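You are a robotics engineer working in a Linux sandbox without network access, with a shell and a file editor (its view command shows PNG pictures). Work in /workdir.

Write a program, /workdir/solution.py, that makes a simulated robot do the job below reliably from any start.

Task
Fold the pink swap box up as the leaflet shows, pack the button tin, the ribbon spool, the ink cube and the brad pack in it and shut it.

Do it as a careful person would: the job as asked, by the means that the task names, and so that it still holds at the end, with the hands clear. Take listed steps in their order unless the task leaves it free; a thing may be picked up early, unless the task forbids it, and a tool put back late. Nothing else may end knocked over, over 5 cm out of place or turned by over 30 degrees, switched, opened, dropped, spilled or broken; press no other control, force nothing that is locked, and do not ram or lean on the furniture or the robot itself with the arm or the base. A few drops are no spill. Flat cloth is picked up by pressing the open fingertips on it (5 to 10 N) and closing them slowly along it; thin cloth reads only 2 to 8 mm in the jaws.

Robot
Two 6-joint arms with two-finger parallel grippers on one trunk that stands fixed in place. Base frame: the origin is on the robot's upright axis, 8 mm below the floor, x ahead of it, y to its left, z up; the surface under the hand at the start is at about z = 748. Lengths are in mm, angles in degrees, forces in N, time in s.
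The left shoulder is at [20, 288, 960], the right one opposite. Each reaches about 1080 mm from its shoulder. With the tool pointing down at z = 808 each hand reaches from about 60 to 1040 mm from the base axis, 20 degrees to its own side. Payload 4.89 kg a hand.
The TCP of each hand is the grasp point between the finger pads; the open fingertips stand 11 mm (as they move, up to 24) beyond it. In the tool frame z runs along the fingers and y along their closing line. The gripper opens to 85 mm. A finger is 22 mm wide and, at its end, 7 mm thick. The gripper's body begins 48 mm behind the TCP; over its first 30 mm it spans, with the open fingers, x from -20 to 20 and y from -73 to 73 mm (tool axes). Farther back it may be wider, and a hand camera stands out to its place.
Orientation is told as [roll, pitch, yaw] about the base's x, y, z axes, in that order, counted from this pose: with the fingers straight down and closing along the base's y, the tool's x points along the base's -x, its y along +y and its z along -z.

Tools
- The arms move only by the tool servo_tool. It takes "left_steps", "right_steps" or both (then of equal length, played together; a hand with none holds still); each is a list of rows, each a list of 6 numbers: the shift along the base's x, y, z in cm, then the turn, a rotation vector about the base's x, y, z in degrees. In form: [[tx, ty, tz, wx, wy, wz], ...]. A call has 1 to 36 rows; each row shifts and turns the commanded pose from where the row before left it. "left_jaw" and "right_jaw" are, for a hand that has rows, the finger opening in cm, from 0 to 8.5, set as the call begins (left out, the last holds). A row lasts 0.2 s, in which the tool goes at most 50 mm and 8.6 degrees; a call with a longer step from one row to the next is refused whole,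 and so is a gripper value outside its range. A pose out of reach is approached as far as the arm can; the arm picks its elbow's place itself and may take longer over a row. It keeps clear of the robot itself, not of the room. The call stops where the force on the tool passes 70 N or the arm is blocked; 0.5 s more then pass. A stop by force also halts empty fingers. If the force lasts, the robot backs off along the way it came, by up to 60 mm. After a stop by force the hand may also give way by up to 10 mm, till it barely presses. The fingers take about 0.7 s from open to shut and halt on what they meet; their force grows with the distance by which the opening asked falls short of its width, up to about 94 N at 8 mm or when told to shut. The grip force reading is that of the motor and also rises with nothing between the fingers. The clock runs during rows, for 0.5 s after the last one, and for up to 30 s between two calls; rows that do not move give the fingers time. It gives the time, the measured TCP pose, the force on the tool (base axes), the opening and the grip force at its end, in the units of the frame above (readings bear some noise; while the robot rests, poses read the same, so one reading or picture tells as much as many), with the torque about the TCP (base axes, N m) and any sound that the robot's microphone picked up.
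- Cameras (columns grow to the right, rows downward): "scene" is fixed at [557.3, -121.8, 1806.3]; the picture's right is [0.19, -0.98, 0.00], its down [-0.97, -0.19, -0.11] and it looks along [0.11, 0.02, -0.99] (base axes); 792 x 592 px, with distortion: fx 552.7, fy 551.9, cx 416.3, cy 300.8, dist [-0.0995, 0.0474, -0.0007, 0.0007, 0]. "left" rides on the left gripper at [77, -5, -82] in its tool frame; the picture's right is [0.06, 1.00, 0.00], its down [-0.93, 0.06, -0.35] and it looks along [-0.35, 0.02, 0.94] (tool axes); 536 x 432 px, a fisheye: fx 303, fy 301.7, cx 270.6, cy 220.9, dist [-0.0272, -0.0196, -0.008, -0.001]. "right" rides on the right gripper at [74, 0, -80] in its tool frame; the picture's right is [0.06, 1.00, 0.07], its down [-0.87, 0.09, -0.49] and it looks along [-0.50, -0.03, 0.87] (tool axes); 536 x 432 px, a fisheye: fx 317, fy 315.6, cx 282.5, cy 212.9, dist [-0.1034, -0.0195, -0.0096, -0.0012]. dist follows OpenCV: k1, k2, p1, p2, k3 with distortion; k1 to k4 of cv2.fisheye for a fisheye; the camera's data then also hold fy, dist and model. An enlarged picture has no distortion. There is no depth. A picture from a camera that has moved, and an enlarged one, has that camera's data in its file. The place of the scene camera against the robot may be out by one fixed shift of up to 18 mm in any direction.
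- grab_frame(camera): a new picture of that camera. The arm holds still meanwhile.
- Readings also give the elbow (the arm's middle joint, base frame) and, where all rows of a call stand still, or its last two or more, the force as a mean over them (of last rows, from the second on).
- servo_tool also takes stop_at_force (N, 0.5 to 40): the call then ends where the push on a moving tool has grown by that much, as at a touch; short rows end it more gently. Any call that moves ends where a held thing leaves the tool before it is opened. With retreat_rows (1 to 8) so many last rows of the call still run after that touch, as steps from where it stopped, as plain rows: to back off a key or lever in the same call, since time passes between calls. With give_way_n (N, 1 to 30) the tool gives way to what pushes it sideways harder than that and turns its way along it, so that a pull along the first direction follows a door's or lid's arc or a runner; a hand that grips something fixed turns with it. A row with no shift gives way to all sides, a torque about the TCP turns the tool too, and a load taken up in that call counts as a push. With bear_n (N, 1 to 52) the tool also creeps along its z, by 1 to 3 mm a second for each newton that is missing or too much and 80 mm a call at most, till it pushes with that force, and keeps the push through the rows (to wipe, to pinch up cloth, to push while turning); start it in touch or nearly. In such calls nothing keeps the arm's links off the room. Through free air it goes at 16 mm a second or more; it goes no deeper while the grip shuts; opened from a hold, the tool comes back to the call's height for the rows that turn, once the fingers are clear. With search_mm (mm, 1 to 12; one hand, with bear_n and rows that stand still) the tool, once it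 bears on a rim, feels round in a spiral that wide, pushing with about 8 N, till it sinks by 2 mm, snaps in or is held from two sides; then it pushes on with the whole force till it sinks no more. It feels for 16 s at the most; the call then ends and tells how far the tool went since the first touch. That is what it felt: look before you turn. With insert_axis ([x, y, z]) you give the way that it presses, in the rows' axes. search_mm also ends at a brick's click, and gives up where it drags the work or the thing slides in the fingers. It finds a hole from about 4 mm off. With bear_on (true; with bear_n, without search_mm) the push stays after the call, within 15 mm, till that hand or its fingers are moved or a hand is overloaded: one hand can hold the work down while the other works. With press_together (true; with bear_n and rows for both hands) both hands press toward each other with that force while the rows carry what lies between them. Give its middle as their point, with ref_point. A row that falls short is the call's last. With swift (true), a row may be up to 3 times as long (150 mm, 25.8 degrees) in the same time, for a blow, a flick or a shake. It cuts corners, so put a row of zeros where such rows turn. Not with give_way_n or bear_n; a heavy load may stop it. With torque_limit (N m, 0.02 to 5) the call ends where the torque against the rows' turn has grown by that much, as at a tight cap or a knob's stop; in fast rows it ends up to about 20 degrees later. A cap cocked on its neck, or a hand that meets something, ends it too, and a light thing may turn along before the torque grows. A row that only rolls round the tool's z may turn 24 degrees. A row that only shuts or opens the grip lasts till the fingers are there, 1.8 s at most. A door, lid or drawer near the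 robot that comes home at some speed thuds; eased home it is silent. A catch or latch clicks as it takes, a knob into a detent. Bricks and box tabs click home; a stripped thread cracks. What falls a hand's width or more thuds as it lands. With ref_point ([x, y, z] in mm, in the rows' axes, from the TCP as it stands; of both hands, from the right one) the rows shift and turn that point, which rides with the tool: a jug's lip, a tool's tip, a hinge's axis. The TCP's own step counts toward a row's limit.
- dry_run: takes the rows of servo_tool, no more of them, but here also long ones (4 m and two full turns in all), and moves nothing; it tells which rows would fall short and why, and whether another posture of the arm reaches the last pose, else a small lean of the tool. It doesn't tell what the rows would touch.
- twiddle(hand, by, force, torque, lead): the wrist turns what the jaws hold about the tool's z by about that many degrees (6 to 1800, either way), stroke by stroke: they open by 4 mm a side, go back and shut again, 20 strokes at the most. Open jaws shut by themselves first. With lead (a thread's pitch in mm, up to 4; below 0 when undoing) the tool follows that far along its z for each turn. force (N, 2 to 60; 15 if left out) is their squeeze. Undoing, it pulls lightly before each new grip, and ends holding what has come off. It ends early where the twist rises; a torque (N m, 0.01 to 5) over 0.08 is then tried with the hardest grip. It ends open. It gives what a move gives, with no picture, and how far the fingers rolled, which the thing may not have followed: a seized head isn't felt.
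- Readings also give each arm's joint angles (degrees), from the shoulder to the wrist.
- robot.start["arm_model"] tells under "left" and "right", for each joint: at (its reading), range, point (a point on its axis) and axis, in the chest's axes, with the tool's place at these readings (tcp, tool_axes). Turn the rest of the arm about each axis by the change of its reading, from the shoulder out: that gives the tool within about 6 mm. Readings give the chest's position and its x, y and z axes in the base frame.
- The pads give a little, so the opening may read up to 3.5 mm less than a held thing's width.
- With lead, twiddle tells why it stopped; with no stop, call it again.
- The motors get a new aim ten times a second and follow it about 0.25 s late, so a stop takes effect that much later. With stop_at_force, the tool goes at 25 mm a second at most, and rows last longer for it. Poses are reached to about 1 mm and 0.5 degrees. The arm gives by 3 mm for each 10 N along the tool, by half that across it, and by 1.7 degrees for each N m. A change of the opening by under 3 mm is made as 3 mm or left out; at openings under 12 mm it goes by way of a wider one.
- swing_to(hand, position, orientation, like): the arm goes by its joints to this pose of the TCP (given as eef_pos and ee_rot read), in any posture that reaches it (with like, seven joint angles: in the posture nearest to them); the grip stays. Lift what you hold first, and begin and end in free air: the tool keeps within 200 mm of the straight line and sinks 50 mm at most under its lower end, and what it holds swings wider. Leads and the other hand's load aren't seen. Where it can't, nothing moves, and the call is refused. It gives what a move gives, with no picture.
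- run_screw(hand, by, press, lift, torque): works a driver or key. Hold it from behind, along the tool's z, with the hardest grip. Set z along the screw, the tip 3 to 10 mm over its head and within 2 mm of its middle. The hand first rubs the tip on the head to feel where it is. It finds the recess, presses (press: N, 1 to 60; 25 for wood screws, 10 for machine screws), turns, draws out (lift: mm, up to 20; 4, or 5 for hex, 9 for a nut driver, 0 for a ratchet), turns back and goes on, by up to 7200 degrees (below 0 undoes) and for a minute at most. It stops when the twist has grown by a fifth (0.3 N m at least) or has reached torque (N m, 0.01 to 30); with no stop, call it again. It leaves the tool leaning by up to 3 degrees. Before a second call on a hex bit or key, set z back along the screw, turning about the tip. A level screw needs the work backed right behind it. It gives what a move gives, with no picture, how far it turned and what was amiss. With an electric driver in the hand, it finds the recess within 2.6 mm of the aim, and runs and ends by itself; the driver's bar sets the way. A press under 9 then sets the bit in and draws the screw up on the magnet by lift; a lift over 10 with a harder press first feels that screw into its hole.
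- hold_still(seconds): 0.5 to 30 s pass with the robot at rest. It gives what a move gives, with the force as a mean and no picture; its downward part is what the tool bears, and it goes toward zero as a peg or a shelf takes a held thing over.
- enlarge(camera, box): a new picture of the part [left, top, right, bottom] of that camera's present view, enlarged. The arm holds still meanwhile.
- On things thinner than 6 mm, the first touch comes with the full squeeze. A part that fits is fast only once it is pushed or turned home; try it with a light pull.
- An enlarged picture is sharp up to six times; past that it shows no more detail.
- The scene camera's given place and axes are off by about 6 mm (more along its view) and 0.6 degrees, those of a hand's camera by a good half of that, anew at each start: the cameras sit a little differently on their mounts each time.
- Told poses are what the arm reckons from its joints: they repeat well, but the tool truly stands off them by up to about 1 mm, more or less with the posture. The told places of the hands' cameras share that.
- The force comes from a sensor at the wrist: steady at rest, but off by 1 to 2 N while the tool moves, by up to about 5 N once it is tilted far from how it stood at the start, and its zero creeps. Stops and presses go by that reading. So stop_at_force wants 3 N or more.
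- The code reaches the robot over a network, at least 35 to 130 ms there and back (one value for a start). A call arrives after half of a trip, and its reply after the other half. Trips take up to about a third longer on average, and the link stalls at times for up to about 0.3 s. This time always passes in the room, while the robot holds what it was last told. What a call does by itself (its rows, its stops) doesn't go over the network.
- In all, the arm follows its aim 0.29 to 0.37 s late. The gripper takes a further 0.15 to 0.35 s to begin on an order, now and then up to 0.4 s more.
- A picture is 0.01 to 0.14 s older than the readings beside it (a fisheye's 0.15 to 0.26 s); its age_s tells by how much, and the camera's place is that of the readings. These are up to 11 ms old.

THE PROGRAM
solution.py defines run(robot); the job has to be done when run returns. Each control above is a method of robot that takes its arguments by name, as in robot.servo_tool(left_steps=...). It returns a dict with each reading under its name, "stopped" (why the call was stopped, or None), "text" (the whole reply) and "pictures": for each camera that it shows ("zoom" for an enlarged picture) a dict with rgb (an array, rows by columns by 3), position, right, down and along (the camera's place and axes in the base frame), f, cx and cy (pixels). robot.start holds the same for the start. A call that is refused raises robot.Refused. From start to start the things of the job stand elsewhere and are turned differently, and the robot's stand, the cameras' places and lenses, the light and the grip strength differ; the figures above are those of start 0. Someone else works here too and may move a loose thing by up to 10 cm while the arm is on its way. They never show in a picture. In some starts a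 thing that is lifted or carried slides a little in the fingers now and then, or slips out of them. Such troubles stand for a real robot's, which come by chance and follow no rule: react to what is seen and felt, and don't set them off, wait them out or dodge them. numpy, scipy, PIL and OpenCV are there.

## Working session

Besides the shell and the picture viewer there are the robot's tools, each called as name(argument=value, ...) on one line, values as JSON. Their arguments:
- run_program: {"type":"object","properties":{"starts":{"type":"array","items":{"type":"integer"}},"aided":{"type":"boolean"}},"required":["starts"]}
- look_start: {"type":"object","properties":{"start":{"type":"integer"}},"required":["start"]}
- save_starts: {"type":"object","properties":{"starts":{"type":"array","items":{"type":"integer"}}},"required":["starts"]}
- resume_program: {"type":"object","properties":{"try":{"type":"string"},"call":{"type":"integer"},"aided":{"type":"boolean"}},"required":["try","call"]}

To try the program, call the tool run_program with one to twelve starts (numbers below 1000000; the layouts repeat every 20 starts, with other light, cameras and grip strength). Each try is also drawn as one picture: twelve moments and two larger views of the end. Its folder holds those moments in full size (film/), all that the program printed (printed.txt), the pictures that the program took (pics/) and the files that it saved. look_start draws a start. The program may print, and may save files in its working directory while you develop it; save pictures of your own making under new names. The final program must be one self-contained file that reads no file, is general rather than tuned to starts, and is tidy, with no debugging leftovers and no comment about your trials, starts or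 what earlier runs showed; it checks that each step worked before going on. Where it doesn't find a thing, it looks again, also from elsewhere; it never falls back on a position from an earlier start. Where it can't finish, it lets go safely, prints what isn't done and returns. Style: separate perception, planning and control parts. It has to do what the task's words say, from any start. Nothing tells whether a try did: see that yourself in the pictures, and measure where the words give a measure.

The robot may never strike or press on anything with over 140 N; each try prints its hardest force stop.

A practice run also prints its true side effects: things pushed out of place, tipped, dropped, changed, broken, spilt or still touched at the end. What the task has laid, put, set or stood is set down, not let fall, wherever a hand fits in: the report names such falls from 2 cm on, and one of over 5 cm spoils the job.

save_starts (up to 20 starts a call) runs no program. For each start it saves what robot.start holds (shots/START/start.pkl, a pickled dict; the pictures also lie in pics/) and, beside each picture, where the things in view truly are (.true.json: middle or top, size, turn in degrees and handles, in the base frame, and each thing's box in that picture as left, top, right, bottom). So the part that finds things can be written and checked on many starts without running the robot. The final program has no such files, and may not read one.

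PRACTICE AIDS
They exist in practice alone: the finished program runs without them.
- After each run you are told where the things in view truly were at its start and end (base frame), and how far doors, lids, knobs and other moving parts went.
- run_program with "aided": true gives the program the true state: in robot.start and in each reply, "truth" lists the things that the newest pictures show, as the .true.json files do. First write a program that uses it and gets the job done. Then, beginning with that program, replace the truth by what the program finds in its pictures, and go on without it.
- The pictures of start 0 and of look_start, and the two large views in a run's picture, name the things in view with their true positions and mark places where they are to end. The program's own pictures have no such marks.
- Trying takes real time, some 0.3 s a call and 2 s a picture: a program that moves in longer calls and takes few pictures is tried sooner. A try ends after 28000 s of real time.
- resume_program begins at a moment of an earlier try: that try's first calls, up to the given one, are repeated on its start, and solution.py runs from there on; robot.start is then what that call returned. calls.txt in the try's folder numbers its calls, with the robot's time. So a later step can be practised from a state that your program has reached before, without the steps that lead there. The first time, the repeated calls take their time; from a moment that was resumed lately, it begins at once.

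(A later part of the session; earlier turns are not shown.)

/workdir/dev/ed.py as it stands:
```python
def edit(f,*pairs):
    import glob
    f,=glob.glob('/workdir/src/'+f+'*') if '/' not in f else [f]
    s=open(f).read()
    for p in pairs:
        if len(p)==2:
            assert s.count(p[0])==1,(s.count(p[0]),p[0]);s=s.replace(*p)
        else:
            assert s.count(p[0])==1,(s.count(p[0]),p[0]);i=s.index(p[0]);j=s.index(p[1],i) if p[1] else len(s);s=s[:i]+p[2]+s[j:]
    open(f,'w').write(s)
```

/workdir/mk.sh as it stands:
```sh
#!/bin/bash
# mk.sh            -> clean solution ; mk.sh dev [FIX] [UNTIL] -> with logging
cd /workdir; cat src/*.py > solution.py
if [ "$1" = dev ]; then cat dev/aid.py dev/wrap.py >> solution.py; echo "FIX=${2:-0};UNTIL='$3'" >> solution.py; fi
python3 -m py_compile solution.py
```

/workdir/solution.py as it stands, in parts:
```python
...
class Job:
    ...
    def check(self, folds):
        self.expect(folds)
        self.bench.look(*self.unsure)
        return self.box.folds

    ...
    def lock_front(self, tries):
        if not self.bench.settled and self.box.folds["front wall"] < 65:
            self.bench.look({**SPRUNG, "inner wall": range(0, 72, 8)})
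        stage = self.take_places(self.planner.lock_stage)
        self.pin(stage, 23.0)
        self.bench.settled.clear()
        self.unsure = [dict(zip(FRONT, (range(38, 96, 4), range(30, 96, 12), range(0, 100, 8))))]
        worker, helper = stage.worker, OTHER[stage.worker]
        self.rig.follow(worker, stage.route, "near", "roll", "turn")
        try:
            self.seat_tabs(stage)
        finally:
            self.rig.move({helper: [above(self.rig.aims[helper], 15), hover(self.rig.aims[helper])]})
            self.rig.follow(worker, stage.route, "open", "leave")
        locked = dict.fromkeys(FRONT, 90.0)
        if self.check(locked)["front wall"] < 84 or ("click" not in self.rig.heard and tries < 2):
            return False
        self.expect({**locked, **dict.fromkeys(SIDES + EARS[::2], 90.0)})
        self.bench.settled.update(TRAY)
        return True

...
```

```bash
cd /workdir && python3 - <<'E'
exec(open('dev/ed.py').read())
edit('60',('''        if self.check(locked)["front wall"] < 84 or ("click" not in self.rig.heard and tries < 2):
''','''        wall, clicked = self.check(locked)["front wall"], "click" in self.rig.heard
        if not (wall > 78 if clicked else wall > 84 and tries > 1):
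'''))
E
./mk.sh && cp solution.py dev/solution_115.py && rm -rf dev/src_115 && cp -r src dev/src_115 && ./mk.sh dev && tail -1 solution.py && grep -n 'clicked' solution.py
```

```text
FIX=0;UNTIL=''
2187:        wall, clicked = self.check(locked)["front wall"], "click" in self.rig.heard
2188:        if not (wall > 78 if clicked else wall > 84 and tries > 1):
```

run_program(starts=[410,411,412,413,414,415,416,417,418,419,421,427])

```text
start 410: the program ran to its end; ended at 484 s after 247 calls; force stops 0; side effects: swap lid is still touched; swap flap is still touched; picture: runs/115_start410/film.png
truly, at the start (base frame, mm): pink swap box middle [596.0, -17.0, 732.0], turned -74.0 degrees; button tin middle [644.0, -278.0, 745.0], turned 26.0 degrees; pink swap box inside top [598.0, -17.0, 733.0], turned -74.0 degrees; ribbon spool middle [657.0, -419.0, 746.0], turned -134.0 degrees; ink cube middle [597.0, -359.0, 745.0], turned 159.0 degrees; brad pack middle [688.0, -353.0, 745.0], turned -136.0 degrees; pink swap box front wall middle [493.0, -47.0, 732.0], turned to -0.0 degrees (shut 90.0, open 0.0); pink swap box left side middle [564.0, 95.0, 732.0], turned to 0.0 degrees (shut 90.0, open 0.0); pink swap box wall top middle [466.0, -54.0, 732.0], turned to -0.0 degrees (shut 90.0, open 0.0); pink swap box left front ear middle [461.0, 65.0, 732.0], turned to -0.0 degrees (shut 90.0, open 0.0); pink swap box back wall middle [699.0, 12.0, 732.0], turned to -0.0 degrees (shut 90.0, open 0.0); pink swap box inner wall middle [439.0, -62.0, 732.0], turned to -0.0 degrees (shut 90.0, open 0.0); supplies board middle [644.0, -362.0, 733.0], turned -135.0 degrees; pink swap box right side middle [628.0, -130.0, 732.0], turned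 to 0.0 degrees (shut 90.0, open 0.0); pink swap box left back ear middle [666.0, 124.0, 732.0], turned to 0.0 degrees (shut 90.0, open 0.0); pink swap box right front ear middle [524.0, -159.0, 732.0], turned to -0.0 degrees (shut 90.0, open 0.0)
truly, at the end (base frame, mm): pink swap box middle [546.0, -11.0, 732.0], turned 135.0 degrees; button tin middle [644.0, -278.0, 745.0], turned 26.0 degrees; pink swap box inside top [544.0, -13.0, 734.0], turned 135.0 degrees; ribbon spool middle [657.0, -419.0, 746.0], turned -134.0 degrees; ink cube middle [597.0, -359.0, 745.0], turned 159.0 degrees; brad pack middle [688.0, -353.0, 745.0], turned -136.0 degrees; pink swap box lid flap middle [476.0, -83.0, 952.0], turned to 0.1 degrees (shut 90.0, open 0.0); pink swap box lid middle [475.0, -83.0, 855.0], turned to 21.8 degrees (shut 90.0, open 0.0); pink swap box left lid wing middle [549.0, -129.0, 858.0], turned to 96.5 degrees (shut 90.0, open 0.0); pink swap box right lid wing middle [400.0, -8.0, 858.0], turned to 0.0 degrees (shut 90.0, open 0.0); pink swap box back wall middle [482.0, -76.0, 755.0], turned to 68.3 degrees (shut 90.0, open 0.0); pink swap box left back ear middle [535.0, -112.0, 757.0], turned to 88.7 degrees (shut 90.0, open 0.0); pink swap box right back ear middle [445.0, -23.0, 757.0], turned to 88.5 degrees (shut 90.0, open 0.0); pink swap box left side middle [611.0, -75.0, 757.0], turned to 90.9 degrees (shut 90.0, open 0.0); pink swap box right side middle [481.0, 53.0, 757.0], turned to 90.6 degrees (shut 90.0, open 0.0); pink swap box wall top middle [601.0, 45.0, 782.0], turned to 92.6 degrees (shut 90.0, open 0.0)
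truly, parts that move: pink swap box front wall turns from 90 (shut) to 0 (open) degrees: -0 at the start, -0 to 90.5 on the way, 89.4 at the end; pink swap box left side turns from 90 (shut) to 0 (open) degrees: 0 at the start, 0 to 159.4 on the way, 90.9 at the end; pink swap box wall top turns from 90 (shut) to 0 (open) degrees: -0 at the start, -0 to 97.7 on the way, 92.6 at the end; pink swap box left front ear turns from 90 (shut) to 0 (open) degrees: -0 at the start, -73.7 to 149.6 on the way, 89.6 at the end; pink swap box back wall turns from 90 (shut) to 0 (open) degrees: -0 at the start, -0.1 to 87.5 on the way, 68.3 at the end; pink swap box inner wall turns from 90 (shut) to 0 (open) degrees: -0 at the start, -0 to 119.8 on the way, 86.5 at the end; pink swap box right side turns from 90 (shut) to 0 (open) degrees: 0 at the start, 0 to 159.1 on the way, 90.6 at the end; pink swap box left back ear turns from 90 (shut) to 0 (open) degrees: 0 at the start, -73.6 to 151.2 on the way, 88.7 at the end
t))
         ~~~~^^^^^^^^^^^^
  File "solution.py", line 2429, in run
    job.attempt(steps_left[0][1])
    ~~~~~~~~~~~^^^^^^^^^^^^^^^^^^
  File "solution.py", line 2542, in attempt
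    return _attempt(s,st)
  File "solution.py", line 2049, in attempt
    if step(tries):
       ~~~~^^^^^^^
  File "solution.py", line 2540, in st
    try: return step(k)
                ~~~~^^^
  File "solution.py", line 2243, in shape_lid
    self.fold_wing(hand, wing)
    ~~~~~~~~~~~~~~^^^^^^^^^^^^
  File "solution.py", line 2292, in fold_wing
    if self.sweep_wing(OTHER[hand], wing, stage.route) > WING_SPRING / 2:
       ~~~~~~~~~~~~~~~^^^^^^^^^^^^^^^^^^^^^^^^^^^^^^^^
  File "solution.py", line 2505, in g
    try: r=f(s,*a,**k)
           ~^^^^^^^^^^
  File "solution.py", line 2316, in sweep_wing
    if twist > 15:
       ^^^^^^^^^^
TypeError: '>' not supported between instances of 'NoneType' and 'int'

start 411: the program ran to its end; ended at 455 s after 238 calls; force stops 0; side effects: swap lid is still touched; swap flap is still touched; picture: runs/115_start411/film.png
truly, at the start (base frame, mm): pink swap box middle [519.0, -1.0, 741.0], turned -144.0 degrees; button tin middle [454.0, -421.0, 756.0], turned 32.0 degrees; pink swap box inside top [520.0, -3.0, 743.0], turned -144.0 degrees; ribbon spool middle [414.0, -314.0, 757.0], turned -10.0 degrees; ink cube middle [474.0, -344.0, 756.0], turned 52.0 degrees; brad pack middle [390.0, -367.0, 755.0], turned -16.0 degrees; supplies board middle [432.0, -366.0, 743.0], turned 52.0 degrees; pink swap box right side middle [424.0, -69.0, 741.0], turned to 0.0 degrees (shut 90.0, open 0.0); pink swap box front wall middle [457.0, 86.0, 741.0], turned to -0.0 degrees (shut 90.0, open 0.0); pink swap box back wall middle [581.0, -88.0, 741.0], turned to -0.0 degrees (shut 90.0, open 0.0); pink swap box right front ear middle [361.0, 18.0, 741.0], turned to -0.0 degrees (shut 90.0, open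 0.0); pink swap box right back ear middle [486.0, -155.0, 741.0], turned to 0.0 degrees (shut 90.0, open 0.0); pink swap box wall top middle [440.0, 109.0, 741.0], turned to -0.0 degrees (shut 90.0, open 0.0); pink swap box right lid wing middle [556.0, -235.0, 741.0], turned to 0.0 degrees (shut 90.0, open 0.0); pink swap box inner wall middle [424.0, 131.0, 741.0], turned to -0.0 degrees (shut 90.0, open 0.0); pink swap box left side middle [614.0, 67.0, 741.0], turned to 0.0 degrees (shut 90.0, open 0.0)
truly, at the end (base frame, mm): pink swap box middle [525.0, 0.0, 741.0], turned -115.0 degrees; button tin middle [454.0, -421.0, 756.0], turned 32.0 degrees; pink swap box inside top [527.0, -1.0, 743.0], turned -115.0 degrees; ribbon spool middle [414.0, -314.0, 757.0], turned -10.0 degrees; ink cube middle [474.0, -344.0, 756.0], turned 52.0 degrees; brad pack middle [390.0, -367.0, 755.0], turned -16.0 degrees; pink swap box lid flap middle [619.0, -43.0, 961.0], turned to 0.4 degrees (shut 90.0, open 0.0); pink swap box lid middle [618.0, -43.0, 864.0], turned to 23.5 degrees (shut 90.0, open 0.0); pink swap box left lid wing middle [637.0, 42.0, 867.0], turned to 96.5 degrees (shut 90.0, open 0.0); pink swap box right lid wing middle [573.0, -140.0, 867.0], turned to 0.0 degrees (shut 90.0, open 0.0); pink swap box back wall middle [609.0, -39.0, 764.0], turned to 66.0 degrees (shut 90.0, open 0.0); pink swap box right back ear middle [570.0, -90.0, 766.0], turned to 88.8 degrees (shut 90.0, open 0.0); pink swap box left back ear middle [623.0, 24.0, 766.0], turned to 88.8 degrees (shut 90.0, open 0.0); pink swap box right side middle [487.0, -82.0, 766.0], turned to 91.4 degrees (shut 90.0, open 0.0); pink swap box left side middle [564.0, 82.0, 766.0], turned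 to 91.5 degrees (shut 90.0, open 0.0); pink swap box wall top middle [454.0, 33.0, 791.0], turned to 94.5 degrees (shut 90.0, open 0.0)
truly, parts that move: pink swap box right side turns from 90 (shut) to 0 (open) degrees: 0 at the start, 0 to 160 on the way, 91.4 at the end; pink swap box front wall turns from 90 (shut) to 0 (open) degrees: -0 at the start, -0 to 90.5 on the way, 89.5 at the end; pink swap box back wall turns from 90 (shut) to 0 (open) degrees: -0 at the start, -0.1 to 85.9 on the way, 66 at the end; pink swap box right front ear turns from 90 (shut) to 0 (open) degrees: -0 at the start, -75.7 to 151.1 on the way, 89.6 at the end; pink swap box right back ear turns from 90 (shut) to 0 (open) degrees: 0 at the start, -75.6 to 151.1 on the way, 88.8 at the end; pink swap box wall top turns from 90 (shut) to 0 (open) degrees: -0 at the start, -0 to 97.7 on the way, 94.5 at the end; pink swap box right lid wing turns from 90 (shut) to 0 (open) degrees: 0 at the start, 0 to 0 on the way, 0 at the end; pink swap box inner wall turns from 90 (shut) to 0 (open) degrees: -0 at the start, -0 to 110.8 on the way, 84.7 at the end
t))
         ~~~~^^^^^^^^^^^^
  File "solution.py", line 2429, in run
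    job.attempt(steps_left[0][1])
    ~~~~~~~~~~~^^^^^^^^^^^^^^^^^^
  File "solution.py", line 2542, in attempt
    return _attempt(s,st)
  File "solution.py", line 2049, in attempt
    if step(tries):
       ~~~~^^^^^^^
  File "solution.py", line 2540, in st
    try: return step(k)
                ~~~~^^^
  File "solution.py", line 2243, in shape_lid
    self.fold_wing(hand, wing)
    ~~~~~~~~~~~~~~^^^^^^^^^^^^
  File "solution.py", line 2292, in fold_wing
    if self.sweep_wing(OTHER[hand], wing, stage.route) > WING_SPRING / 2:
       ~~~~~~~~~~~~~~~^^^^^^^^^^^^^^^^^^^^^^^^^^^^^^^^
  File "solution.py", line 2505, in g
    try: r=f(s,*a,**k)
           ~^^^^^^^^^^
  File "solution.py", line 2316, in sweep_wing
    if twist > 15:
       ^^^^^^^^^^
TypeError: '>' not supported between instances of 'NoneType' and 'int'

start 412: the program ran to its end; ended at 489 s after 249 calls; force stops 0; side effects: swap lid is still touched; swap flap is still touched; picture: runs/115_start412/film.png
truly, at the start (base frame, mm): pink swap box middle [610.0, -37.0, 743.0], turned -87.0 degrees; button tin middle [682.0, -399.0, 756.0], turned -26.0 degrees; pink swap box inside top [612.0, -37.0, 744.0], turned -87.0 degrees; ribbon spool middle [803.0, -363.0, 757.0], turned 121.0 degrees; ink cube middle [704.0, -343.0, 757.0], turned -49.0 degrees; brad pack middle [735.0, -432.0, 756.0], turned -123.0 degrees; pink swap box front wall middle [504.0, -43.0, 743.0], turned to -0.0 degrees (shut 90.0, open 0.0); pink swap box wall top middle [475.0, -44.0, 743.0], turned to -0.0 degrees (shut 90.0, open 0.0); pink swap box left side middle [604.0, 80.0, 743.0], turned to 0.0 degrees (shut 90.0, open 0.0); pink swap box left front ear middle [496.0, 73.0, 743.0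], turned to -0.0 degrees (shut 90.0, open 0.0); pink swap box inner wall middle [448.0, -46.0, 743.0], turned to -0.0 degrees (shut 90.0, open 0.0); pink swap box right side middle [617.0, -153.0, 743.0], turned to 0.0 degrees (shut 90.0, open 0.0); pink swap box back wall middle [717.0, -31.0, 743.0], turned to -0.0 degrees (shut 90.0, open 0.0); pink swap box right front ear middle [510.0, -159.0, 743.0], turned to -0.0 degrees (shut 90.0, open 0.0); pink swap box left back ear middle [710.0, 86.0, 743.0], turned to 0.0 degrees (shut 90.0, open 0.0); pink swap box right back ear middle [723.0, -147.0, 743.0], turned to 0.0 degrees (shut 90.0, open 0.0)
truly, at the end (base frame, mm): pink swap box middle [587.0, -115.0, 743.0], turned -12.0 degrees; button tin middle [682.0, -399.0, 756.0], turned -26.0 degrees; pink swap box inside top [587.0, -113.0, 744.0], turned -12.0 degrees; ribbon spool middle [803.0, -363.0, 757.0], turned 121.0 degrees; ink cube middle [704.0, -343.0, 757.0], turned -49.0 degrees; brad pack middle [735.0, -432.0, 756.0], turned -123.0 degrees; pink swap box lid flap middle [609.0, -7.0, 958.0], turned to 0.1 degrees (shut 90.0, open 0.0); pink swap box lid middle [609.0, -8.0, 861.0], turned to 33.2 degrees (shut 90.0, open 0.0); pink swap box left lid wing middle [521.0, -10.0, 865.0], turned to 95.5 degrees (shut 90.0, open 0.0); pink swap box right lid wing middle [713.0, -29.0, 865.0], turned to 0.0 degrees (shut 90.0, open 0.0); pink swap box back wall middle [606.0, -22.0, 764.0], turned to 56.5 degrees (shut 90.0, open 0.0); pink swap box left back ear middle [541.0, -25.0, 767.0], turned to 88.7 degrees (shut 90.0, open 0.0); pink swap box right back ear middle [665.0, -50.0, 768.0], turned to 88.4 degrees (shut 90.0, open 0.0);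 pink swap box left side middle [498.0, -97.0, 768.0], turned to 91.2 degrees (shut 90.0, open 0.0); pink swap box right side middle [676.0, -133.0, 768.0], turned to 90.1 degrees (shut 90.0, open 0.0); pink swap box wall top middle [571.0, -192.0, 793.0], turned to 92.7 degrees (shut 90.0, open 0.0)
truly, parts that move: pink swap box front wall turns from 90 (shut) to 0 (open) degrees: -0 at the start, -0 to 90.5 on the way, 89.4 at the end; pink swap box wall top turns from 90 (shut) to 0 (open) degrees: -0 at the start, -0 to 98.3 on the way, 92.7 at the end; pink swap box left side turns from 90 (shut) to 0 (open) degrees: 0 at the start, 0 to 159.8 on the way, 91.2 at the end; pink swap box left front ear turns from 90 (shut) to 0 (open) degrees: -0 at the start, -75.2 to 149.5 on the way, 89.6 at the end; pink swap box inner wall turns from 90 (shut) to 0 (open) degrees: -0 at the start, -0 to 119.6 on the way, 86.4 at the end; pink swap box right side turns from 90 (shut) to 0 (open) degrees: 0 at the start, 0 to 159.8 on the way, 90.1 at the end; pink swap box back wall turns from 90 (shut) to 0 (open) degrees: -0 at the start, -0.2 to 86 on the way, 56.5 at the end; pink swap box right front ear turns from 90 (shut) to 0 (open) degrees: -0 at the start, -74.9 to 148.2 on the way, 89.6 at the end
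t))
         ~~~~^^^^^^^^^^^^
  File "solution.py", line 2429, in run
    job.attempt(steps_left[0][1])
    ~~~~~~~~~~~^^^^^^^^^^^^^^^^^^
  File "solution.py", line 2542, in attempt
    return _attempt(s,st)
  File "solution.py", line 2049, in attempt
    if step(tries):
       ~~~~^^^^^^^
  File "solution.py", line 2540, in st
    try: return step(k)
                ~~~~^^^
  File "solution.py", line 2243, in shape_lid
    self.fold_wing(hand, wing)
    ~~~~~~~~~~~~~~^^^^^^^^^^^^
  File "solution.py", line 2292, in fold_wing
    if self.sweep_wing(OTHER[hand], wing, stage.route) > WING_SPRING / 2:
       ~~~~~~~~~~~~~~~^^^^^^^^^^^^^^^^^^^^^^^^^^^^^^^^
  File "solution.py", line 2505, in g
    try: r=f(s,*a,**k)
           ~^^^^^^^^^^
  File "solution.py", line 2316, in sweep_wing
    if twist > 15:
       ^^^^^^^^^^
TypeError: '>' not supported between instances of 'NoneType' and 'int'

start 413: the program ran to its end; ended at 520 s after 284 calls; force stops 0; side effects: swap lid is still touched; swap flap is still touched; picture: runs/115_start413/film.png
truly, at the start (base frame, mm): pink swap box middle [486.0, 154.0, 751.0], turned -81.0 degrees; button tin middle [634.0, -194.0, 765.0], turned 137.0 degrees; pink swap box inside top [488.0, 154.0, 753.0], turned -81.0 degrees; ribbon spool middle [616.0, -89.0, 766.0], turned 23.0 degrees; ink cube middle [666.0, -134.0, 765.0], turned 141.0 degrees; brad pack middle [576.0, -155.0, 765.0], turned -14.0 degrees; pink swap box left lid wing middle [679.0, 292.0, 751.0], turned to 0.0 degrees (shut 90.0, open 0.0); pink swap box lid middle [692.0, 186.0, 751.0], turned to 0.0 degrees (shut 90.0, open 0.0); pink swap box lid flap middle [788.0, 201.0, 751.0], turned to 0.0 degrees (shut 90.0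, open 0.0); pink swap box left back ear middle [573.0, 285.0, 751.0], turned to 0.0 degrees (shut 90.0, open 0.0); pink swap box back wall middle [592.0, 170.0, 751.0], turned to -0.0 degrees (shut 90.0, open 0.0); pink swap box right lid wing middle [712.0, 82.0, 751.0], turned to 0.0 degrees (shut 90.0, open 0.0); swap box leaflet middle [1011.0, 177.0, 882.0], turned -88.0 degrees; supplies board middle [628.0, -142.0, 753.0], turned 38.0 degrees; pink swap box left side middle [468.0, 269.0, 751.0], turned to 0.0 degrees (shut 90.0, open 0.0); pink swap box right back ear middle [609.0, 55.0, 751.0], turned to 0.0 degrees (shut 90.0, open 0.0)
truly, at the end (base frame, mm): pink swap box middle [503.0, 125.0, 751.0], turned 145.0 degrees; button tin middle [634.0, -194.0, 765.0], turned 137.0 degrees; pink swap box inside top [502.0, 123.0, 753.0], turned 145.0 degrees; ribbon spool middle [616.0, -89.0, 766.0], turned 23.0 degrees; ink cube middle [666.0, -134.0, 765.0], turned 141.0 degrees; brad pack middle [576.0, -155.0, 765.0], turned -14.0 degrees; pink swap box lid flap middle [443.0, 39.0, 969.0], turned to 0.1 degrees (shut 90.0, open 0.0); pink swap box lid middle [443.0, 39.0, 872.0], turned to 27.1 degrees (shut 90.0, open 0.0); pink swap box left lid wing middle [523.0, 6.0, 876.0], turned to 95.3 degrees (shut 90.0, open 0.0); pink swap box right lid wing middle [356.0, 100.0, 876.0], turned to 0.0 degrees (shut 90.0, open 0.0); pink swap box back wall middle [449.0, 49.0, 774.0], turned to 62.8 degrees (shut 90.0, open 0.0); pink swap box right back ear middle [406.0, 97.0, 776.0], turned to 89.3 degrees (shut 90.0, open 0.0); pink swap box left back ear middle [509.0, 24.0, 776.0], turned to 88.1 degrees (shut 90.0, open 0.0); pink swap box right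 side middle [428.0, 177.0, 776.0], turned to 90.0 degrees (shut 90.0, open 0.0); supplies board middle [628.0, -142.0, 753.0], turned 38.0 degrees; pink swap box left side middle [578.0, 72.0, 776.0], turned to 90.0 degrees (shut 90.0, open 0.0)
truly, parts that move: pink swap box left lid wing turns from 90 (shut) to 0 (open) degrees: 0 at the start, 0 to 163.5 on the way, 95.3 at the end; pink swap box lid turns from 90 (shut) to 0 (open) degrees: 0 at the start, -0.1 to 36.3 on the way, 27.1 at the end; pink swap box lid flap turns from 90 (shut) to 0 (open) degrees: 0 at the start, -1.1 to 2.7 on the way, 0.1 at the end; pink swap box left back ear turns from 90 (shut) to 0 (open) degrees: 0 at the start, -73.6 to 151.7 on the way, 88.1 at the end; pink swap box back wall turns from 90 (shut) to 0 (open) degrees: -0 at the start, -0.2 to 87.9 on the way, 62.8 at the end; pink swap box right lid wing turns from 90 (shut) to 0 (open) degrees: 0 at the start, 0 to 0 on the way, 0 at the end; pink swap box left side turns from 90 (shut) to 0 (open) degrees: 0 at the start, 0 to 159.3 on the way, 90 at the end; pink swap box right back ear turns from 90 (shut) to 0 (open) degrees: 0 at the start, -74.1 to 153.5 on the way, 89.3 at the end
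t))
         ~~~~^^^^^^^^^^^^
  File "solution.py", line 2429, in run
    job.attempt(steps_left[0][1])
    ~~~~~~~~~~~^^^^^^^^^^^^^^^^^^
  File "solution.py", line 2542, in attempt
    return _attempt(s,st)
  File "solution.py", line 2049, in attempt
    if step(tries):
       ~~~~^^^^^^^
  File "solution.py", line 2540, in st
    try: return step(k)
                ~~~~^^^
  File "solution.py", line 2243, in shape_lid
    self.fold_wing(hand, wing)
    ~~~~~~~~~~~~~~^^^^^^^^^^^^
  File "solution.py", line 2292, in fold_wing
    if self.sweep_wing(OTHER[hand], wing, stage.route) > WING_SPRING / 2:
       ~~~~~~~~~~~~~~~^^^^^^^^^^^^^^^^^^^^^^^^^^^^^^^^
  File "solution.py", line 2505, in g
    try: r=f(s,*a,**k)
           ~^^^^^^^^^^
  File "solution.py", line 2316, in sweep_wing
    if twist > 15:
       ^^^^^^^^^^
TypeError: '>' not supported between instances of 'NoneType' and 'int'

start 414: the program ran to its end; ended at 457 s after 257 calls; force stops 0; side effects: swap lid is still touched; swap flap is still touched; picture: runs/115_start414/film.png
truly, at the start (base frame, mm): pink swap box middle [503.0, -179.0, 750.0], turned -55.0 degrees; button tin middle [374.0, -430.0, 765.0], turned 73.0 degrees; pink swap box inside top [505.0, -178.0, 752.0], turned -55.0 degrees; ribbon spool middle [415.0, -574.0, 765.0], turned -76.0 degrees; ink cube middle [342.0, -563.0, 765.0], turned 160.0 degrees; brad pack middle [440.0, -466.0, 764.0], turned 127.0 degrees; pink swap box left back ear middle [525.0, -23.0, 750.0], turned to 0.0 degrees (shut 90.0, open 0.0); pink swap box back wall middle [591.0, -118.0, 750.0], turned to -0.0 degrees (shut 90.0, open 0.0); pink swap box left lid wing middle [617.0, 28.0, 750.0], turned to 0.0 degrees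 (shut 90.0, open 0.0); pink swap box lid middle [675.0, -61.0, 750.0], turned to 0.0 degrees (shut 90.0, open 0.0); pink swap box left side middle [437.0, -83.0, 750.0], turned to 0.0 degrees (shut 90.0, open 0.0); supplies board middle [405.0, -509.0, 752.0], turned -108.0 degrees; pink swap box right back ear middle [657.0, -215.0, 750.0], turned to 0.0 degrees (shut 90.0, open 0.0); pink swap box lid flap middle [755.0, -6.0, 750.0], turned to 0.0 degrees (shut 90.0, open 0.0); pink swap box right lid wing middle [738.0, -147.0, 750.0], turned to 0.0 degrees (shut 90.0, open 0.0); pink swap box right side middle [570.0, -275.0, 750.0], turned to 0.0 degrees (shut 90.0, open 0.0)
truly, at the end (base frame, mm): pink swap box middle [556.0, -147.0, 751.0], turned -11.0 degrees; button tin middle [374.0, -430.0, 765.0], turned 73.0 degrees; pink swap box inside top [557.0, -145.0, 752.0], turned -11.0 degrees; ribbon spool middle [415.0, -574.0, 765.0], turned -76.0 degrees; ink cube middle [342.0, -563.0, 765.0], turned 160.0 degrees; brad pack middle [440.0, -466.0, 764.0], turned 127.0 degrees; pink swap box lid flap middle [575.0, -50.0, 972.0], turned to 0.2 degrees (shut 90.0, open 0.0); pink swap box lid middle [575.0, -50.0, 875.0], turned to 18.8 degrees (shut 90.0, open 0.0); pink swap box left lid wing middle [488.0, -53.0, 878.0], turned to 96.6 degrees (shut 90.0, open 0.0); pink swap box right lid wing middle [679.0, -71.0, 878.0], turned to 0.0 degrees (shut 90.0, open 0.0); pink swap box back wall middle [573.0, -59.0, 775.0], turned to 70.9 degrees (shut 90.0, open 0.0); pink swap box left back ear middle [509.0, -57.0, 776.0], turned to 88.5 degrees (shut 90.0, open 0.0); pink swap box right back ear middle [633.0, -81.0, 775.0], turned to 88.7 degrees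 (shut 90.0, open 0.0); pink swap box left side middle [466.0, -129.0, 776.0], turned to 90.0 degrees (shut 90.0, open 0.0); pink swap box right side middle [646.0, -164.0, 776.0], turned to 90.7 degrees (shut 90.0, open 0.0); pink swap box wall top middle [541.0, -224.0, 800.0], turned to 89.8 degrees (shut 90.0, open 0.0)
truly, parts that move: pink swap box left back ear turns from 90 (shut) to 0 (open) degrees: 0 at the start, -72.7 to 152.1 on the way, 88.5 at the end; pink swap box back wall turns from 90 (shut) to 0 (open) degrees: -0 at the start, -0.3 to 85.1 on the way, 70.9 at the end; pink swap box left lid wing turns from 90 (shut) to 0 (open) degrees: 0 at the start, 0 to 165.1 on the way, 96.6 at the end; pink swap box lid turns from 90 (shut) to 0 (open) degrees: 0 at the start, 0 to 23.1 on the way, 18.8 at the end; pink swap box left side turns from 90 (shut) to 0 (open) degrees: 0 at the start, 0 to 159.1 on the way, 90 at the end; pink swap box right back ear turns from 90 (shut) to 0 (open) degrees: 0 at the start, -72.2 to 149 on the way, 88.7 at the end; pink swap box lid flap turns from 90 (shut) to 0 (open) degrees: 0 at the start, -1 to 2.7 on the way, 0.2 at the end; pink swap box right lid wing turns from 90 (shut) to 0 (open) degrees: 0 at the start, 0 to 0 on the way, 0 at the end
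t))
         ~~~~^^^^^^^^^^^^
  File "solution.py", line 2429, in run
    job.attempt(steps_left[0][1])
    ~~~~~~~~~~~^^^^^^^^^^^^^^^^^^
  File "solution.py", line 2542, in attempt
    return _attempt(s,st)
  File "solution.py", line 2049, in attempt
    if step(tries):
       ~~~~^^^^^^^
  File "solution.py", line 2540, in st
    try: return step(k)
                ~~~~^^^
  File "solution.py", line 2243, in shape_lid
    self.fold_wing(hand, wing)
    ~~~~~~~~~~~~~~^^^^^^^^^^^^
  File "solution.py", line 2292, in fold_wing
    if self.sweep_wing(OTHER[hand], wing, stage.route) > WING_SPRING / 2:
       ~~~~~~~~~~~~~~~^^^^^^^^^^^^^^^^^^^^^^^^^^^^^^^^
  File "solution.py", line 2505, in g
    try: r=f(s,*a,**k)
           ~^^^^^^^^^^
  File "solution.py", line 2316, in sweep_wing
    if twist > 15:
       ^^^^^^^^^^
TypeError: '>' not supported between instances of 'NoneType' and 'int'

start 415: the program ran to its end; ended at 474 s after 246 calls; force stops 0; side effects: swap lid is still touched; swap flap is still touched; picture: runs/115_start415/film.png
truly, at the start (base frame, mm): pink swap box middle [671.0, 24.0, 739.0], turned 20.0 degrees; button tin middle [696.0, -286.0, 753.0], turned 78.0 degrees; pink swap box inside top [670.0, 26.0, 740.0], turned 20.0 degrees; ribbon spool middle [559.0, -368.0, 753.0], turned 149.0 degrees; ink cube middle [594.0, -253.0, 753.0], turned -5.0 degrees; brad pack middle [646.0, -361.0, 752.0], turned -37.0 degrees; pink swap box back wall middle [635.0, 125.0, 739.0], turned to -0.0 degrees (shut 90.0, open 0.0); pink swap box left side middle [561.0, -15.0, 739.0], turned to 0.0 degrees (shut 90.0, open 0.0); pink swap box left back ear middle [526.0, 85.0, 739.0], turned to 0.0 degrees (shut 90.0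, open 0.0); pink swap box front wall middle [707.0, -76.0, 739.0], turned to -0.0 degrees (shut 90.0, open 0.0); pink swap box right side middle [781.0, 63.0, 739.0], turned to 0.0 degrees (shut 90.0, open 0.0); pink swap box left front ear middle [597.0, -116.0, 739.0], turned to -0.0 degrees (shut 90.0, open 0.0); pink swap box right back ear middle [745.0, 163.0, 739.0], turned to 0.0 degrees (shut 90.0, open 0.0); pink swap box lid middle [601.0, 220.0, 739.0], turned to 0.0 degrees (shut 90.0, open 0.0); pink swap box wall top middle [716.0, -103.0, 739.0], turned to -0.0 degrees (shut 90.0, open 0.0); pink swap box left lid wing middle [500.0, 188.0, 739.0], turned to 0.0 degrees (shut 90.0, open 0.0)
truly, at the end (base frame, mm): pink swap box middle [676.0, 26.0, 739.0], turned 18.0 degrees; button tin middle [696.0, -286.0, 753.0], turned 78.0 degrees; pink swap box inside top [675.0, 28.0, 741.0], turned 18.0 degrees; ribbon spool middle [559.0, -368.0, 753.0], turned 149.0 degrees; ink cube middle [594.0, -253.0, 753.0], turned -5.0 degrees; brad pack middle [646.0, -361.0, 752.0], turned -37.0 degrees; pink swap box lid flap middle [642.0, 129.0, 955.0], turned to 0.1 degrees (shut 90.0, open 0.0); pink swap box lid middle [642.0, 129.0, 858.0], turned to 32.9 degrees (shut 90.0, open 0.0); pink swap box left lid wing middle [567.0, 84.0, 861.0], turned to 95.0 degrees (shut 90.0, open 0.0); pink swap box right lid wing middle [743.0, 163.0, 861.0], turned to 0.0 degrees (shut 90.0, open 0.0); pink swap box back wall middle [646.0, 116.0, 760.0], turned to 57.2 degrees (shut 90.0, open 0.0); pink swap box left back ear middle [591.0, 81.0, 763.0], turned to 88.7 degrees (shut 90.0, open 0.0); pink swap box right back ear middle [711.0, 121.0, 763.0], turned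 to 88.5 degrees (shut 90.0, open 0.0); pink swap box left side middle [589.0, -3.0, 764.0], turned to 91.4 degrees (shut 90.0, open 0.0); pink swap box right side middle [762.0, 54.0, 764.0], turned to 91.4 degrees (shut 90.0, open 0.0); pink swap box wall top middle [700.0, -49.0, 789.0], turned to 89.1 degrees (shut 90.0, open 0.0)
truly, parts that move: pink swap box back wall turns from 90 (shut) to 0 (open) degrees: -0 at the start, -1.5 to 87.4 on the way, 57.2 at the end; pink swap box left side turns from 90 (shut) to 0 (open) degrees: 0 at the start, 0 to 160.1 on the way, 91.4 at the end; pink swap box left back ear turns from 90 (shut) to 0 (open) degrees: 0 at the start, -76.1 to 152.2 on the way, 88.7 at the end; pink swap box front wall turns from 90 (shut) to 0 (open) degrees: -0 at the start, -0 to 90.5 on the way, 89.4 at the end; pink swap box right side turns from 90 (shut) to 0 (open) degrees: 0 at the start, 0 to 159 on the way, 91.4 at the end; pink swap box left front ear turns from 90 (shut) to 0 (open) degrees: -0 at the start, -76.2 to 151.4 on the way, 89.6 at the end; pink swap box right back ear turns from 90 (shut) to 0 (open) degrees: 0 at the start, -72.5 to 148.7 on the way, 88.5 at the end; pink swap box lid turns from 90 (shut) to 0 (open) degrees: 0 at the start, -0.1 to 62.5 on the way, 32.9 at the end
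t))
         ~~~~^^^^^^^^^^^^
  File "solution.py", line 2429, in run
    job.attempt(steps_left[0][1])
    ~~~~~~~~~~~^^^^^^^^^^^^^^^^^^
  File "solution.py", line 2542, in attempt
    return _attempt(s,st)
  File "solution.py", line 2049, in attempt
    if step(tries):
       ~~~~^^^^^^^
  File "solution.py", line 2540, in st
    try: return step(k)
                ~~~~^^^
  File "solution.py", line 2243, in shape_lid
    self.fold_wing(hand, wing)
    ~~~~~~~~~~~~~~^^^^^^^^^^^^
  File "solution.py", line 2292, in fold_wing
    if self.sweep_wing(OTHER[hand], wing, stage.route) > WING_SPRING / 2:
       ~~~~~~~~~~~~~~~^^^^^^^^^^^^^^^^^^^^^^^^^^^^^^^^
  File "solution.py", line 2505, in g
    try: r=f(s,*a,**k)
           ~^^^^^^^^^^
  File "solution.py", line 2316, in sweep_wing
    if twist > 15:
       ^^^^^^^^^^
TypeError: '>' not supported between instances of 'NoneType' and 'int'

start 416: the program ran to its end; ended at 482 s after 258 calls; force stops 0; side effects: swap lid is still touched; swap flap is still touched; picture: runs/115_start416/film.png
truly, at the start (base frame, mm): pink swap box middle [544.0, -21.0, 746.0], turned 28.0 degrees; button tin middle [603.0, -308.0, 760.0], turned 95.0 degrees; pink swap box inside top [544.0, -20.0, 747.0], turned 28.0 degrees; ribbon spool middle [573.0, -399.0, 760.0], turned 170.0 degrees; ink cube middle [519.0, -333.0, 759.0], turned 42.0 degrees; brad pack middle [638.0, -360.0, 758.0], turned -157.0 degrees; pink swap box back wall middle [493.0, 73.0, 746.0], turned to -0.0 degrees (shut 90.0, open 0.0); supplies board middle [598.0, -340.0, 747.0], turned -145.0 degrees; pink swap box right side middle [647.0, 34.0, 746.0], turned to -0.0 degrees (shut 90.0, open 0.0); pink swap box right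 back ear middle [596.0, 128.0, 746.0], turned to 0.0 degrees (shut 90.0, open 0.0); pink swap box front wall middle [595.0, -115.0, 746.0], turned to -0.0 degrees (shut 90.0, open 0.0); pink swap box left side middle [442.0, -77.0, 746.0], turned to 0.0 degrees (shut 90.0, open 0.0); pink swap box right front ear middle [698.0, -60.0, 746.0], turned to -0.0 degrees (shut 90.0, open 0.0); pink swap box left back ear middle [391.0, 16.0, 746.0], turned to 0.0 degrees (shut 90.0, open 0.0); pink swap box lid middle [445.0, 162.0, 746.0], turned to -0.0 degrees (shut 90.0, open 0.0); pink swap box wall top middle [609.0, -140.0, 746.0], turned to -0.0 degrees (shut 90.0, open 0.0)
truly, at the end (base frame, mm): pink swap box middle [616.0, -19.0, 748.0], turned 11.0 degrees; button tin middle [603.0, -308.0, 760.0], turned 95.0 degrees; pink swap box inside top [616.0, -17.0, 750.0], turned 11.0 degrees; ribbon spool middle [573.0, -399.0, 760.0], turned 170.0 degrees; ink cube middle [519.0, -333.0, 759.0], turned 42.0 degrees; brad pack middle [638.0, -360.0, 758.0], turned -157.0 degrees; pink swap box lid flap middle [590.0, 84.0, 965.0], turned to 0.3 degrees (shut 90.0, open 0.0); pink swap box lid middle [593.0, 85.0, 869.0], turned to 28.6 degrees (shut 90.0, open 0.0); pink swap box left lid wing middle [513.0, 50.0, 870.0], turned to 96.9 degrees (shut 90.0, open 0.0); pink swap box right lid wing middle [697.0, 105.0, 874.0], turned to 0.0 degrees (shut 90.0, open 0.0); pink swap box back wall middle [597.0, 73.0, 770.0], turned to 61.2 degrees (shut 90.0, open 0.0); pink swap box left back ear middle [538.0, 47.0, 771.0], turned to 88.4 degrees (shut 90.0, open 0.0); pink swap box right back ear middle [662.0, 71.0, 774.0], turned to 88.3 degrees (shut 90.0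, open 0.0); pink swap box left side middle [526.0, -36.0, 771.0], turned to 90.1 degrees (shut 90.0, open 0.0); pink swap box right side middle [705.0, -1.0, 776.0], turned to 90.7 degrees (shut 90.0, open 0.0); pink swap box wall top middle [630.0, -96.0, 798.0], turned to 93.3 degrees (shut 90.0, open 0.0)
truly, parts that move: pink swap box back wall turns from 90 (shut) to 0 (open) degrees: -0 at the start, -1.3 to 81.7 on the way, 61.2 at the end; pink swap box right side turns from 90 (shut) to 0 (open) degrees: -0 at the start, -0 to 159.3 on the way, 90.7 at the end; pink swap box right back ear turns from 90 (shut) to 0 (open) degrees: 0 at the start, -73.5 to 150.1 on the way, 88.3 at the end; pink swap box front wall turns from 90 (shut) to 0 (open) degrees: -0 at the start, -0 to 90.5 on the way, 89.5 at the end; pink swap box left side turns from 90 (shut) to 0 (open) degrees: 0 at the start, 0 to 159.5 on the way, 90.1 at the end; pink swap box right front ear turns from 90 (shut) to 0 (open) degrees: -0 at the start, -73.6 to 148.7 on the way, 89.6 at the end; pink swap box left back ear turns from 90 (shut) to 0 (open) degrees: 0 at the start, -73.9 to 151.5 on the way, 88.4 at the end; pink swap box lid turns from 90 (shut) to 0 (open) degrees: -0 at the start, -0 to 34.8 on the way, 28.6 at the end
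t))
         ~~~~^^^^^^^^^^^^
  File "solution.py", line 2429, in run
    job.attempt(steps_left[0][1])
    ~~~~~~~~~~~^^^^^^^^^^^^^^^^^^
  File "solution.py", line 2542, in attempt
    return _attempt(s,st)
  File "solution.py", line 2049, in attempt
    if step(tries):
       ~~~~^^^^^^^
  File "solution.py", line 2540, in st
    try: return step(k)
                ~~~~^^^
  File "solution.py", line 2243, in shape_lid
    self.fold_wing(hand, wing)
    ~~~~~~~~~~~~~~^^^^^^^^^^^^
  File "solution.py", line 2292, in fold_wing
    if self.sweep_wing(OTHER[hand], wing, stage.route) > WING_SPRING / 2:
       ~~~~~~~~~~~~~~~^^^^^^^^^^^^^^^^^^^^^^^^^^^^^^^^
  File "solution.py", line 2505, in g
    try: r=f(s,*a,**k)
           ~^^^^^^^^^^
  File "solution.py", line 2316, in sweep_wing
    if twist > 15:
       ^^^^^^^^^^
TypeError: '>' not supported between instances of 'NoneType' and 'int'

start 417: the program ran to its end; ended at 467 s after 264 calls; force stops 0; side effects: swap lid is still touched; swap flap is still touched; picture: runs/115_start417/film.png
truly, at the start (base frame, mm): pink swap box middle [692.0, 353.0, 732.0], turned -30.0 degrees; button tin middle [935.0, 162.0, 746.0], turned 81.0 degrees; pink swap box inside top [693.0, 354.0, 733.0], turned -30.0 degrees; ribbon spool middle [813.0, 159.0, 746.0], turned -156.0 degrees; ink cube middle [865.0, 202.0, 745.0], turned -155.0 degrees; brad pack middle [885.0, 105.0, 745.0], turned 69.0 degrees; pink swap box left side middle [591.0, 411.0, 732.0], turned to 0.0 degrees (shut 90.0, open 0.0); pink swap box left back ear middle [644.0, 503.0, 732.0], turned to 0.0 degrees (shut 90.0, open 0.0); pink swap box left front ear middle [537.0, 318.0, 732.0], turned to -0.0 degrees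 (shut 90.0, open 0.0); pink swap box back wall middle [745.0, 445.0, 732.0], turned to -0.0 degrees (shut 90.0, open 0.0); pink swap box front wall middle [639.0, 260.0, 732.0], turned to -0.0 degrees (shut 90.0, open 0.0); pink swap box wall top middle [625.0, 236.0, 732.0], turned to -0.0 degrees (shut 90.0, open 0.0); pink swap box left lid wing middle [706.0, 589.0, 732.0], turned to 0.0 degrees (shut 90.0, open 0.0); pink swap box inner wall middle [611.0, 211.0, 732.0], turned to -0.0 degrees (shut 90.0, open 0.0); pink swap box right side middle [793.0, 294.0, 732.0], turned to 0.0 degrees (shut 90.0, open 0.0); pink swap box lid middle [796.0, 533.0, 732.0], turned to 0.0 degrees (shut 90.0, open 0.0)
truly, at the end (base frame, mm): pink swap box middle [641.0, 315.0, 732.0], turned 46.0 degrees; button tin middle [935.0, 162.0, 746.0], turned 81.0 degrees; pink swap box inside top [640.0, 317.0, 733.0], turned 46.0 degrees; ribbon spool middle [813.0, 159.0, 746.0], turned -156.0 degrees; ink cube middle [865.0, 202.0, 745.0], turned -155.0 degrees; brad pack middle [885.0, 105.0, 745.0], turned 69.0 degrees; pink swap box lid flap middle [564.0, 389.0, 949.0], turned to 0.3 degrees (shut 90.0, open 0.0); pink swap box lid middle [564.0, 389.0, 852.0], turned to 30.0 degrees (shut 90.0, open 0.0); pink swap box left lid wing middle [519.0, 315.0, 855.0], turned to 95.9 degrees (shut 90.0, open 0.0); pink swap box right lid wing middle [638.0, 466.0, 855.0], turned to 0.0 degrees (shut 90.0, open 0.0); pink swap box back wall middle [573.0, 381.0, 753.0], turned to 60.0 degrees (shut 90.0, open 0.0); pink swap box right back ear middle [628.0, 416.0, 757.0], turned to 88.3 degrees (shut 90.0, open 0.0); pink swap box left back ear middle [541.0, 325.0, 756.0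], turned to 89.2 degrees (shut 90.0, open 0.0); pink swap box left side middle [578.0, 250.0, 757.0], turned to 91.4 degrees (shut 90.0, open 0.0); pink swap box right side middle [704.0, 381.0, 757.0], turned to 90.1 degrees (shut 90.0, open 0.0); pink swap box wall top middle [697.0, 261.0, 781.0], turned to 93.4 degrees (shut 90.0, open 0.0)
truly, parts that move: pink swap box left side turns from 90 (shut) to 0 (open) degrees: 0 at the start, 0 to 158.8 on the way, 91.4 at the end; pink swap box left back ear turns from 90 (shut) to 0 (open) degrees: 0 at the start, -71.7 to 152.6 on the way, 89.2 at the end; pink swap box left front ear turns from 90 (shut) to 0 (open) degrees: -0 at the start, -71.8 to 151 on the way, 89.6 at the end; pink swap box back wall turns from 90 (shut) to 0 (open) degrees: -0 at the start, -0.6 to 83.4 on the way, 60 at the end; pink swap box front wall turns from 90 (shut) to 0 (open) degrees: -0 at the start, -0 to 90.5 on the way, 89.5 at the end; pink swap box wall top turns from 90 (shut) to 0 (open) degrees: -0 at the start, -1.2 to 97.2 on the way, 93.4 at the end; pink swap box left lid wing turns from 90 (shut) to 0 (open) degrees: 0 at the start, 0 to 163.8 on the way, 95.9 at the end; pink swap box inner wall turns from 90 (shut) to 0 (open) degrees: -0 at the start, -1.7 to 109.9 on the way, 85.7 at the end
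t))
         ~~~~^^^^^^^^^^^^
  File "solution.py", line 2429, in run
    job.attempt(steps_left[0][1])
    ~~~~~~~~~~~^^^^^^^^^^^^^^^^^^
  File "solution.py", line 2542, in attempt
    return _attempt(s,st)
  File "solution.py", line 2049, in attempt
    if step(tries):
       ~~~~^^^^^^^
  File "solution.py", line 2540, in st
    try: return step(k)
                ~~~~^^^
  File "solution.py", line 2243, in shape_lid
    self.fold_wing(hand, wing)
    ~~~~~~~~~~~~~~^^^^^^^^^^^^
  File "solution.py", line 2292, in fold_wing
    if self.sweep_wing(OTHER[hand], wing, stage.route) > WING_SPRING / 2:
       ~~~~~~~~~~~~~~~^^^^^^^^^^^^^^^^^^^^^^^^^^^^^^^^
  File "solution.py", line 2505, in g
    try: r=f(s,*a,**k)
           ~^^^^^^^^^^
  File "solution.py", line 2316, in sweep_wing
    if twist > 15:
       ^^^^^^^^^^
TypeError: '>' not supported between instances of 'NoneType' and 'int'

start 418: the program ran to its end; ended at 480 s after 262 calls; force stops 0; side effects: swap lid is still touched; swap flap is still touched; picture: runs/115_start418/film.png
truly, at the start (base frame, mm): pink swap box middle [780.0, 248.0, 733.0], turned 151.0 degrees; button tin middle [872.0, -94.0, 748.0], turned -65.0 degrees; pink swap box inside top [779.0, 246.0, 735.0], turned 151.0 degrees; ribbon spool middle [911.0, -198.0, 748.0], turned 164.0 degrees; ink cube middle [844.0, -146.0, 748.0], turned -33.0 degrees; brad pack middle [969.0, -108.0, 747.0], turned -52.0 degrees; pink swap box right side middle [677.0, 304.0, 733.0], turned to 0.0 degrees (shut 90.0, open 0.0); pink swap box right back ear middle [626.0, 210.0, 733.0], turned to 0.0 degrees (shut 90.0, open 0.0); pink swap box back wall middle [728.0, 154.0, 733.0], turned to -0.0 degrees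 (shut 90.0, open 0.0); pink swap box right front ear middle [729.0, 398.0, 733.0], turned to -0.0 degrees (shut 90.0, open 0.0); pink swap box front wall middle [831.0, 341.0, 733.0], turned to -0.0 degrees (shut 90.0, open 0.0); pink swap box right lid wing middle [585.0, 113.0, 733.0], turned to 0.0 degrees (shut 90.0, open 0.0); pink swap box wall top middle [845.0, 366.0, 733.0], turned to -0.0 degrees (shut 90.0, open 0.0); pink swap box lid middle [679.0, 65.0, 733.0], turned to 0.0 degrees (shut 90.0, open 0.0); pink swap box left side middle [882.0, 191.0, 733.0], turned to 0.0 degrees (shut 90.0, open 0.0); pink swap box inner wall middle [858.0, 391.0, 733.0], turned to -0.0 degrees (shut 90.0, open 0.0)
truly, at the end (base frame, mm): pink swap box middle [683.0, 81.0, 735.0], turned -104.0 degrees; button tin middle [872.0, -94.0, 748.0], turned -65.0 degrees; pink swap box inside top [685.0, 81.0, 736.0], turned -104.0 degrees; ribbon spool middle [911.0, -198.0, 748.0], turned 164.0 degrees; ink cube middle [844.0, -146.0, 748.0], turned -33.0 degrees; brad pack middle [969.0, -108.0, 747.0], turned -52.0 degrees; pink swap box lid flap middle [787.0, 59.0, 952.0], turned to 0.1 degrees (shut 90.0, open 0.0); pink swap box lid middle [787.0, 58.0, 855.0], turned to 29.1 degrees (shut 90.0, open 0.0); pink swap box left lid wing middle [788.0, 146.0, 857.0], turned to 92.6 degrees (shut 90.0, open 0.0); pink swap box right lid wing middle [762.0, -46.0, 860.0], turned to 0.0 degrees (shut 90.0, open 0.0); pink swap box back wall middle [774.0, 59.0, 757.0], turned to 60.8 degrees (shut 90.0, open 0.0); pink swap box right back ear middle [745.0, 2.0, 760.0], turned to 88.7 degrees (shut 90.0, open 0.0); pink swap box left back ear middle [775.0, 124.0,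 758.0], turned to 88.4 degrees (shut 90.0, open 0.0); pink swap box right side middle [662.0, -7.0, 761.0], turned to 91.4 degrees (shut 90.0, open 0.0); pink swap box left side middle [705.0, 170.0, 759.0], turned to 91.0 degrees (shut 90.0, open 0.0); pink swap box wall top middle [607.0, 100.0, 785.0], turned to 88.4 degrees (shut 90.0, open 0.0)
truly, parts that move: pink swap box right side turns from 90 (shut) to 0 (open) degrees: 0 at the start, 0 to 159.6 on the way, 91.4 at the end; pink swap box right back ear turns from 90 (shut) to 0 (open) degrees: 0 at the start, -74.2 to 151.1 on the way, 88.7 at the end; pink swap box back wall turns from 90 (shut) to 0 (open) degrees: -0 at the start, -2.1 to 84.3 on the way, 60.8 at the end; pink swap box right front ear turns from 90 (shut) to 0 (open) degrees: -0 at the start, -74.3 to 150.7 on the way, 89.6 at the end; pink swap box front wall turns from 90 (shut) to 0 (open) degrees: -0 at the start, -0 to 90.5 on the way, 89.4 at the end; pink swap box right lid wing turns from 90 (shut) to 0 (open) degrees: 0 at the start, 0 to 0 on the way, 0 at the end; pink swap box wall top turns from 90 (shut) to 0 (open) degrees: -0 at the start, -0 to 98.5 on the way, 88.4 at the end; pink swap box lid turns from 90 (shut) to 0 (open) degrees: 0 at the start, -0.9 to 35.6 on the way, 29.1 at the end
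t))
         ~~~~^^^^^^^^^^^^
  File "solution.py", line 2429, in run
    job.attempt(steps_left[0][1])
    ~~~~~~~~~~~^^^^^^^^^^^^^^^^^^
  File "solution.py", line 2542, in attempt
    return _attempt(s,st)
  File "solution.py", line 2049, in attempt
    if step(tries):
       ~~~~^^^^^^^
  File "solution.py", line 2540, in st
    try: return step(k)
                ~~~~^^^
  File "solution.py", line 2243, in shape_lid
    self.fold_wing(hand, wing)
    ~~~~~~~~~~~~~~^^^^^^^^^^^^
  File "solution.py", line 2292, in fold_wing
    if self.sweep_wing(OTHER[hand], wing, stage.route) > WING_SPRING / 2:
       ~~~~~~~~~~~~~~~^^^^^^^^^^^^^^^^^^^^^^^^^^^^^^^^
  File "solution.py", line 2505, in g
    try: r=f(s,*a,**k)
           ~^^^^^^^^^^
  File "solution.py", line 2316, in sweep_wing
    if twist > 15:
       ^^^^^^^^^^
TypeError: '>' not supported between instances of 'NoneType' and 'int'

start 419: the program ran to its end; ended at 469 s after 250 calls; force stops 0; side effects: swap lid is still touched; swap flap is still touched; picture: runs/115_start419/film.png
truly, at the start (base frame, mm): pink swap box middle [649.0, -106.0, 739.0], turned -126.0 degrees; button tin middle [628.0, -378.0, 753.0], turned -168.0 degrees; pink swap box inside top [650.0, -107.0, 740.0], turned -126.0 degrees; ribbon spool middle [592.0, -507.0, 754.0], turned 149.0 degrees; ink cube middle [546.0, -399.0, 753.0], turned -147.0 degrees; brad pack middle [689.0, -419.0, 752.0], turned 103.0 degrees; pink swap box front wall middle [563.0, -43.0, 739.0], turned to -0.0 degrees (shut 90.0, open 0.0); pink swap box wall top middle [540.0, -27.0, 739.0], turned to -0.0 degrees (shut 90.0, open 0.0); pink swap box inner wall middle [517.0, -10.0, 739.0], turned to -0.0 degrees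 (shut 90.0, open 0.0); pink swap box right front ear middle [494.0, -137.0, 739.0], turned to -0.0 degrees (shut 90.0, open 0.0); pink swap box right side middle [581.0, -201.0, 739.0], turned to 0.0 degrees (shut 90.0, open 0.0); pink swap box left front ear middle [630.0, 51.0, 739.0], turned to -0.0 degrees (shut 90.0, open 0.0); pink swap box left side middle [717.0, -11.0, 739.0], turned to 0.0 degrees (shut 90.0, open 0.0); supplies board middle [624.0, -423.0, 740.0], turned -156.0 degrees; pink swap box back wall middle [736.0, -169.0, 739.0], turned to -0.0 degrees (shut 90.0, open 0.0); pink swap box right back ear middle [667.0, -263.0, 739.0], turned to 0.0 degrees (shut 90.0, open 0.0)
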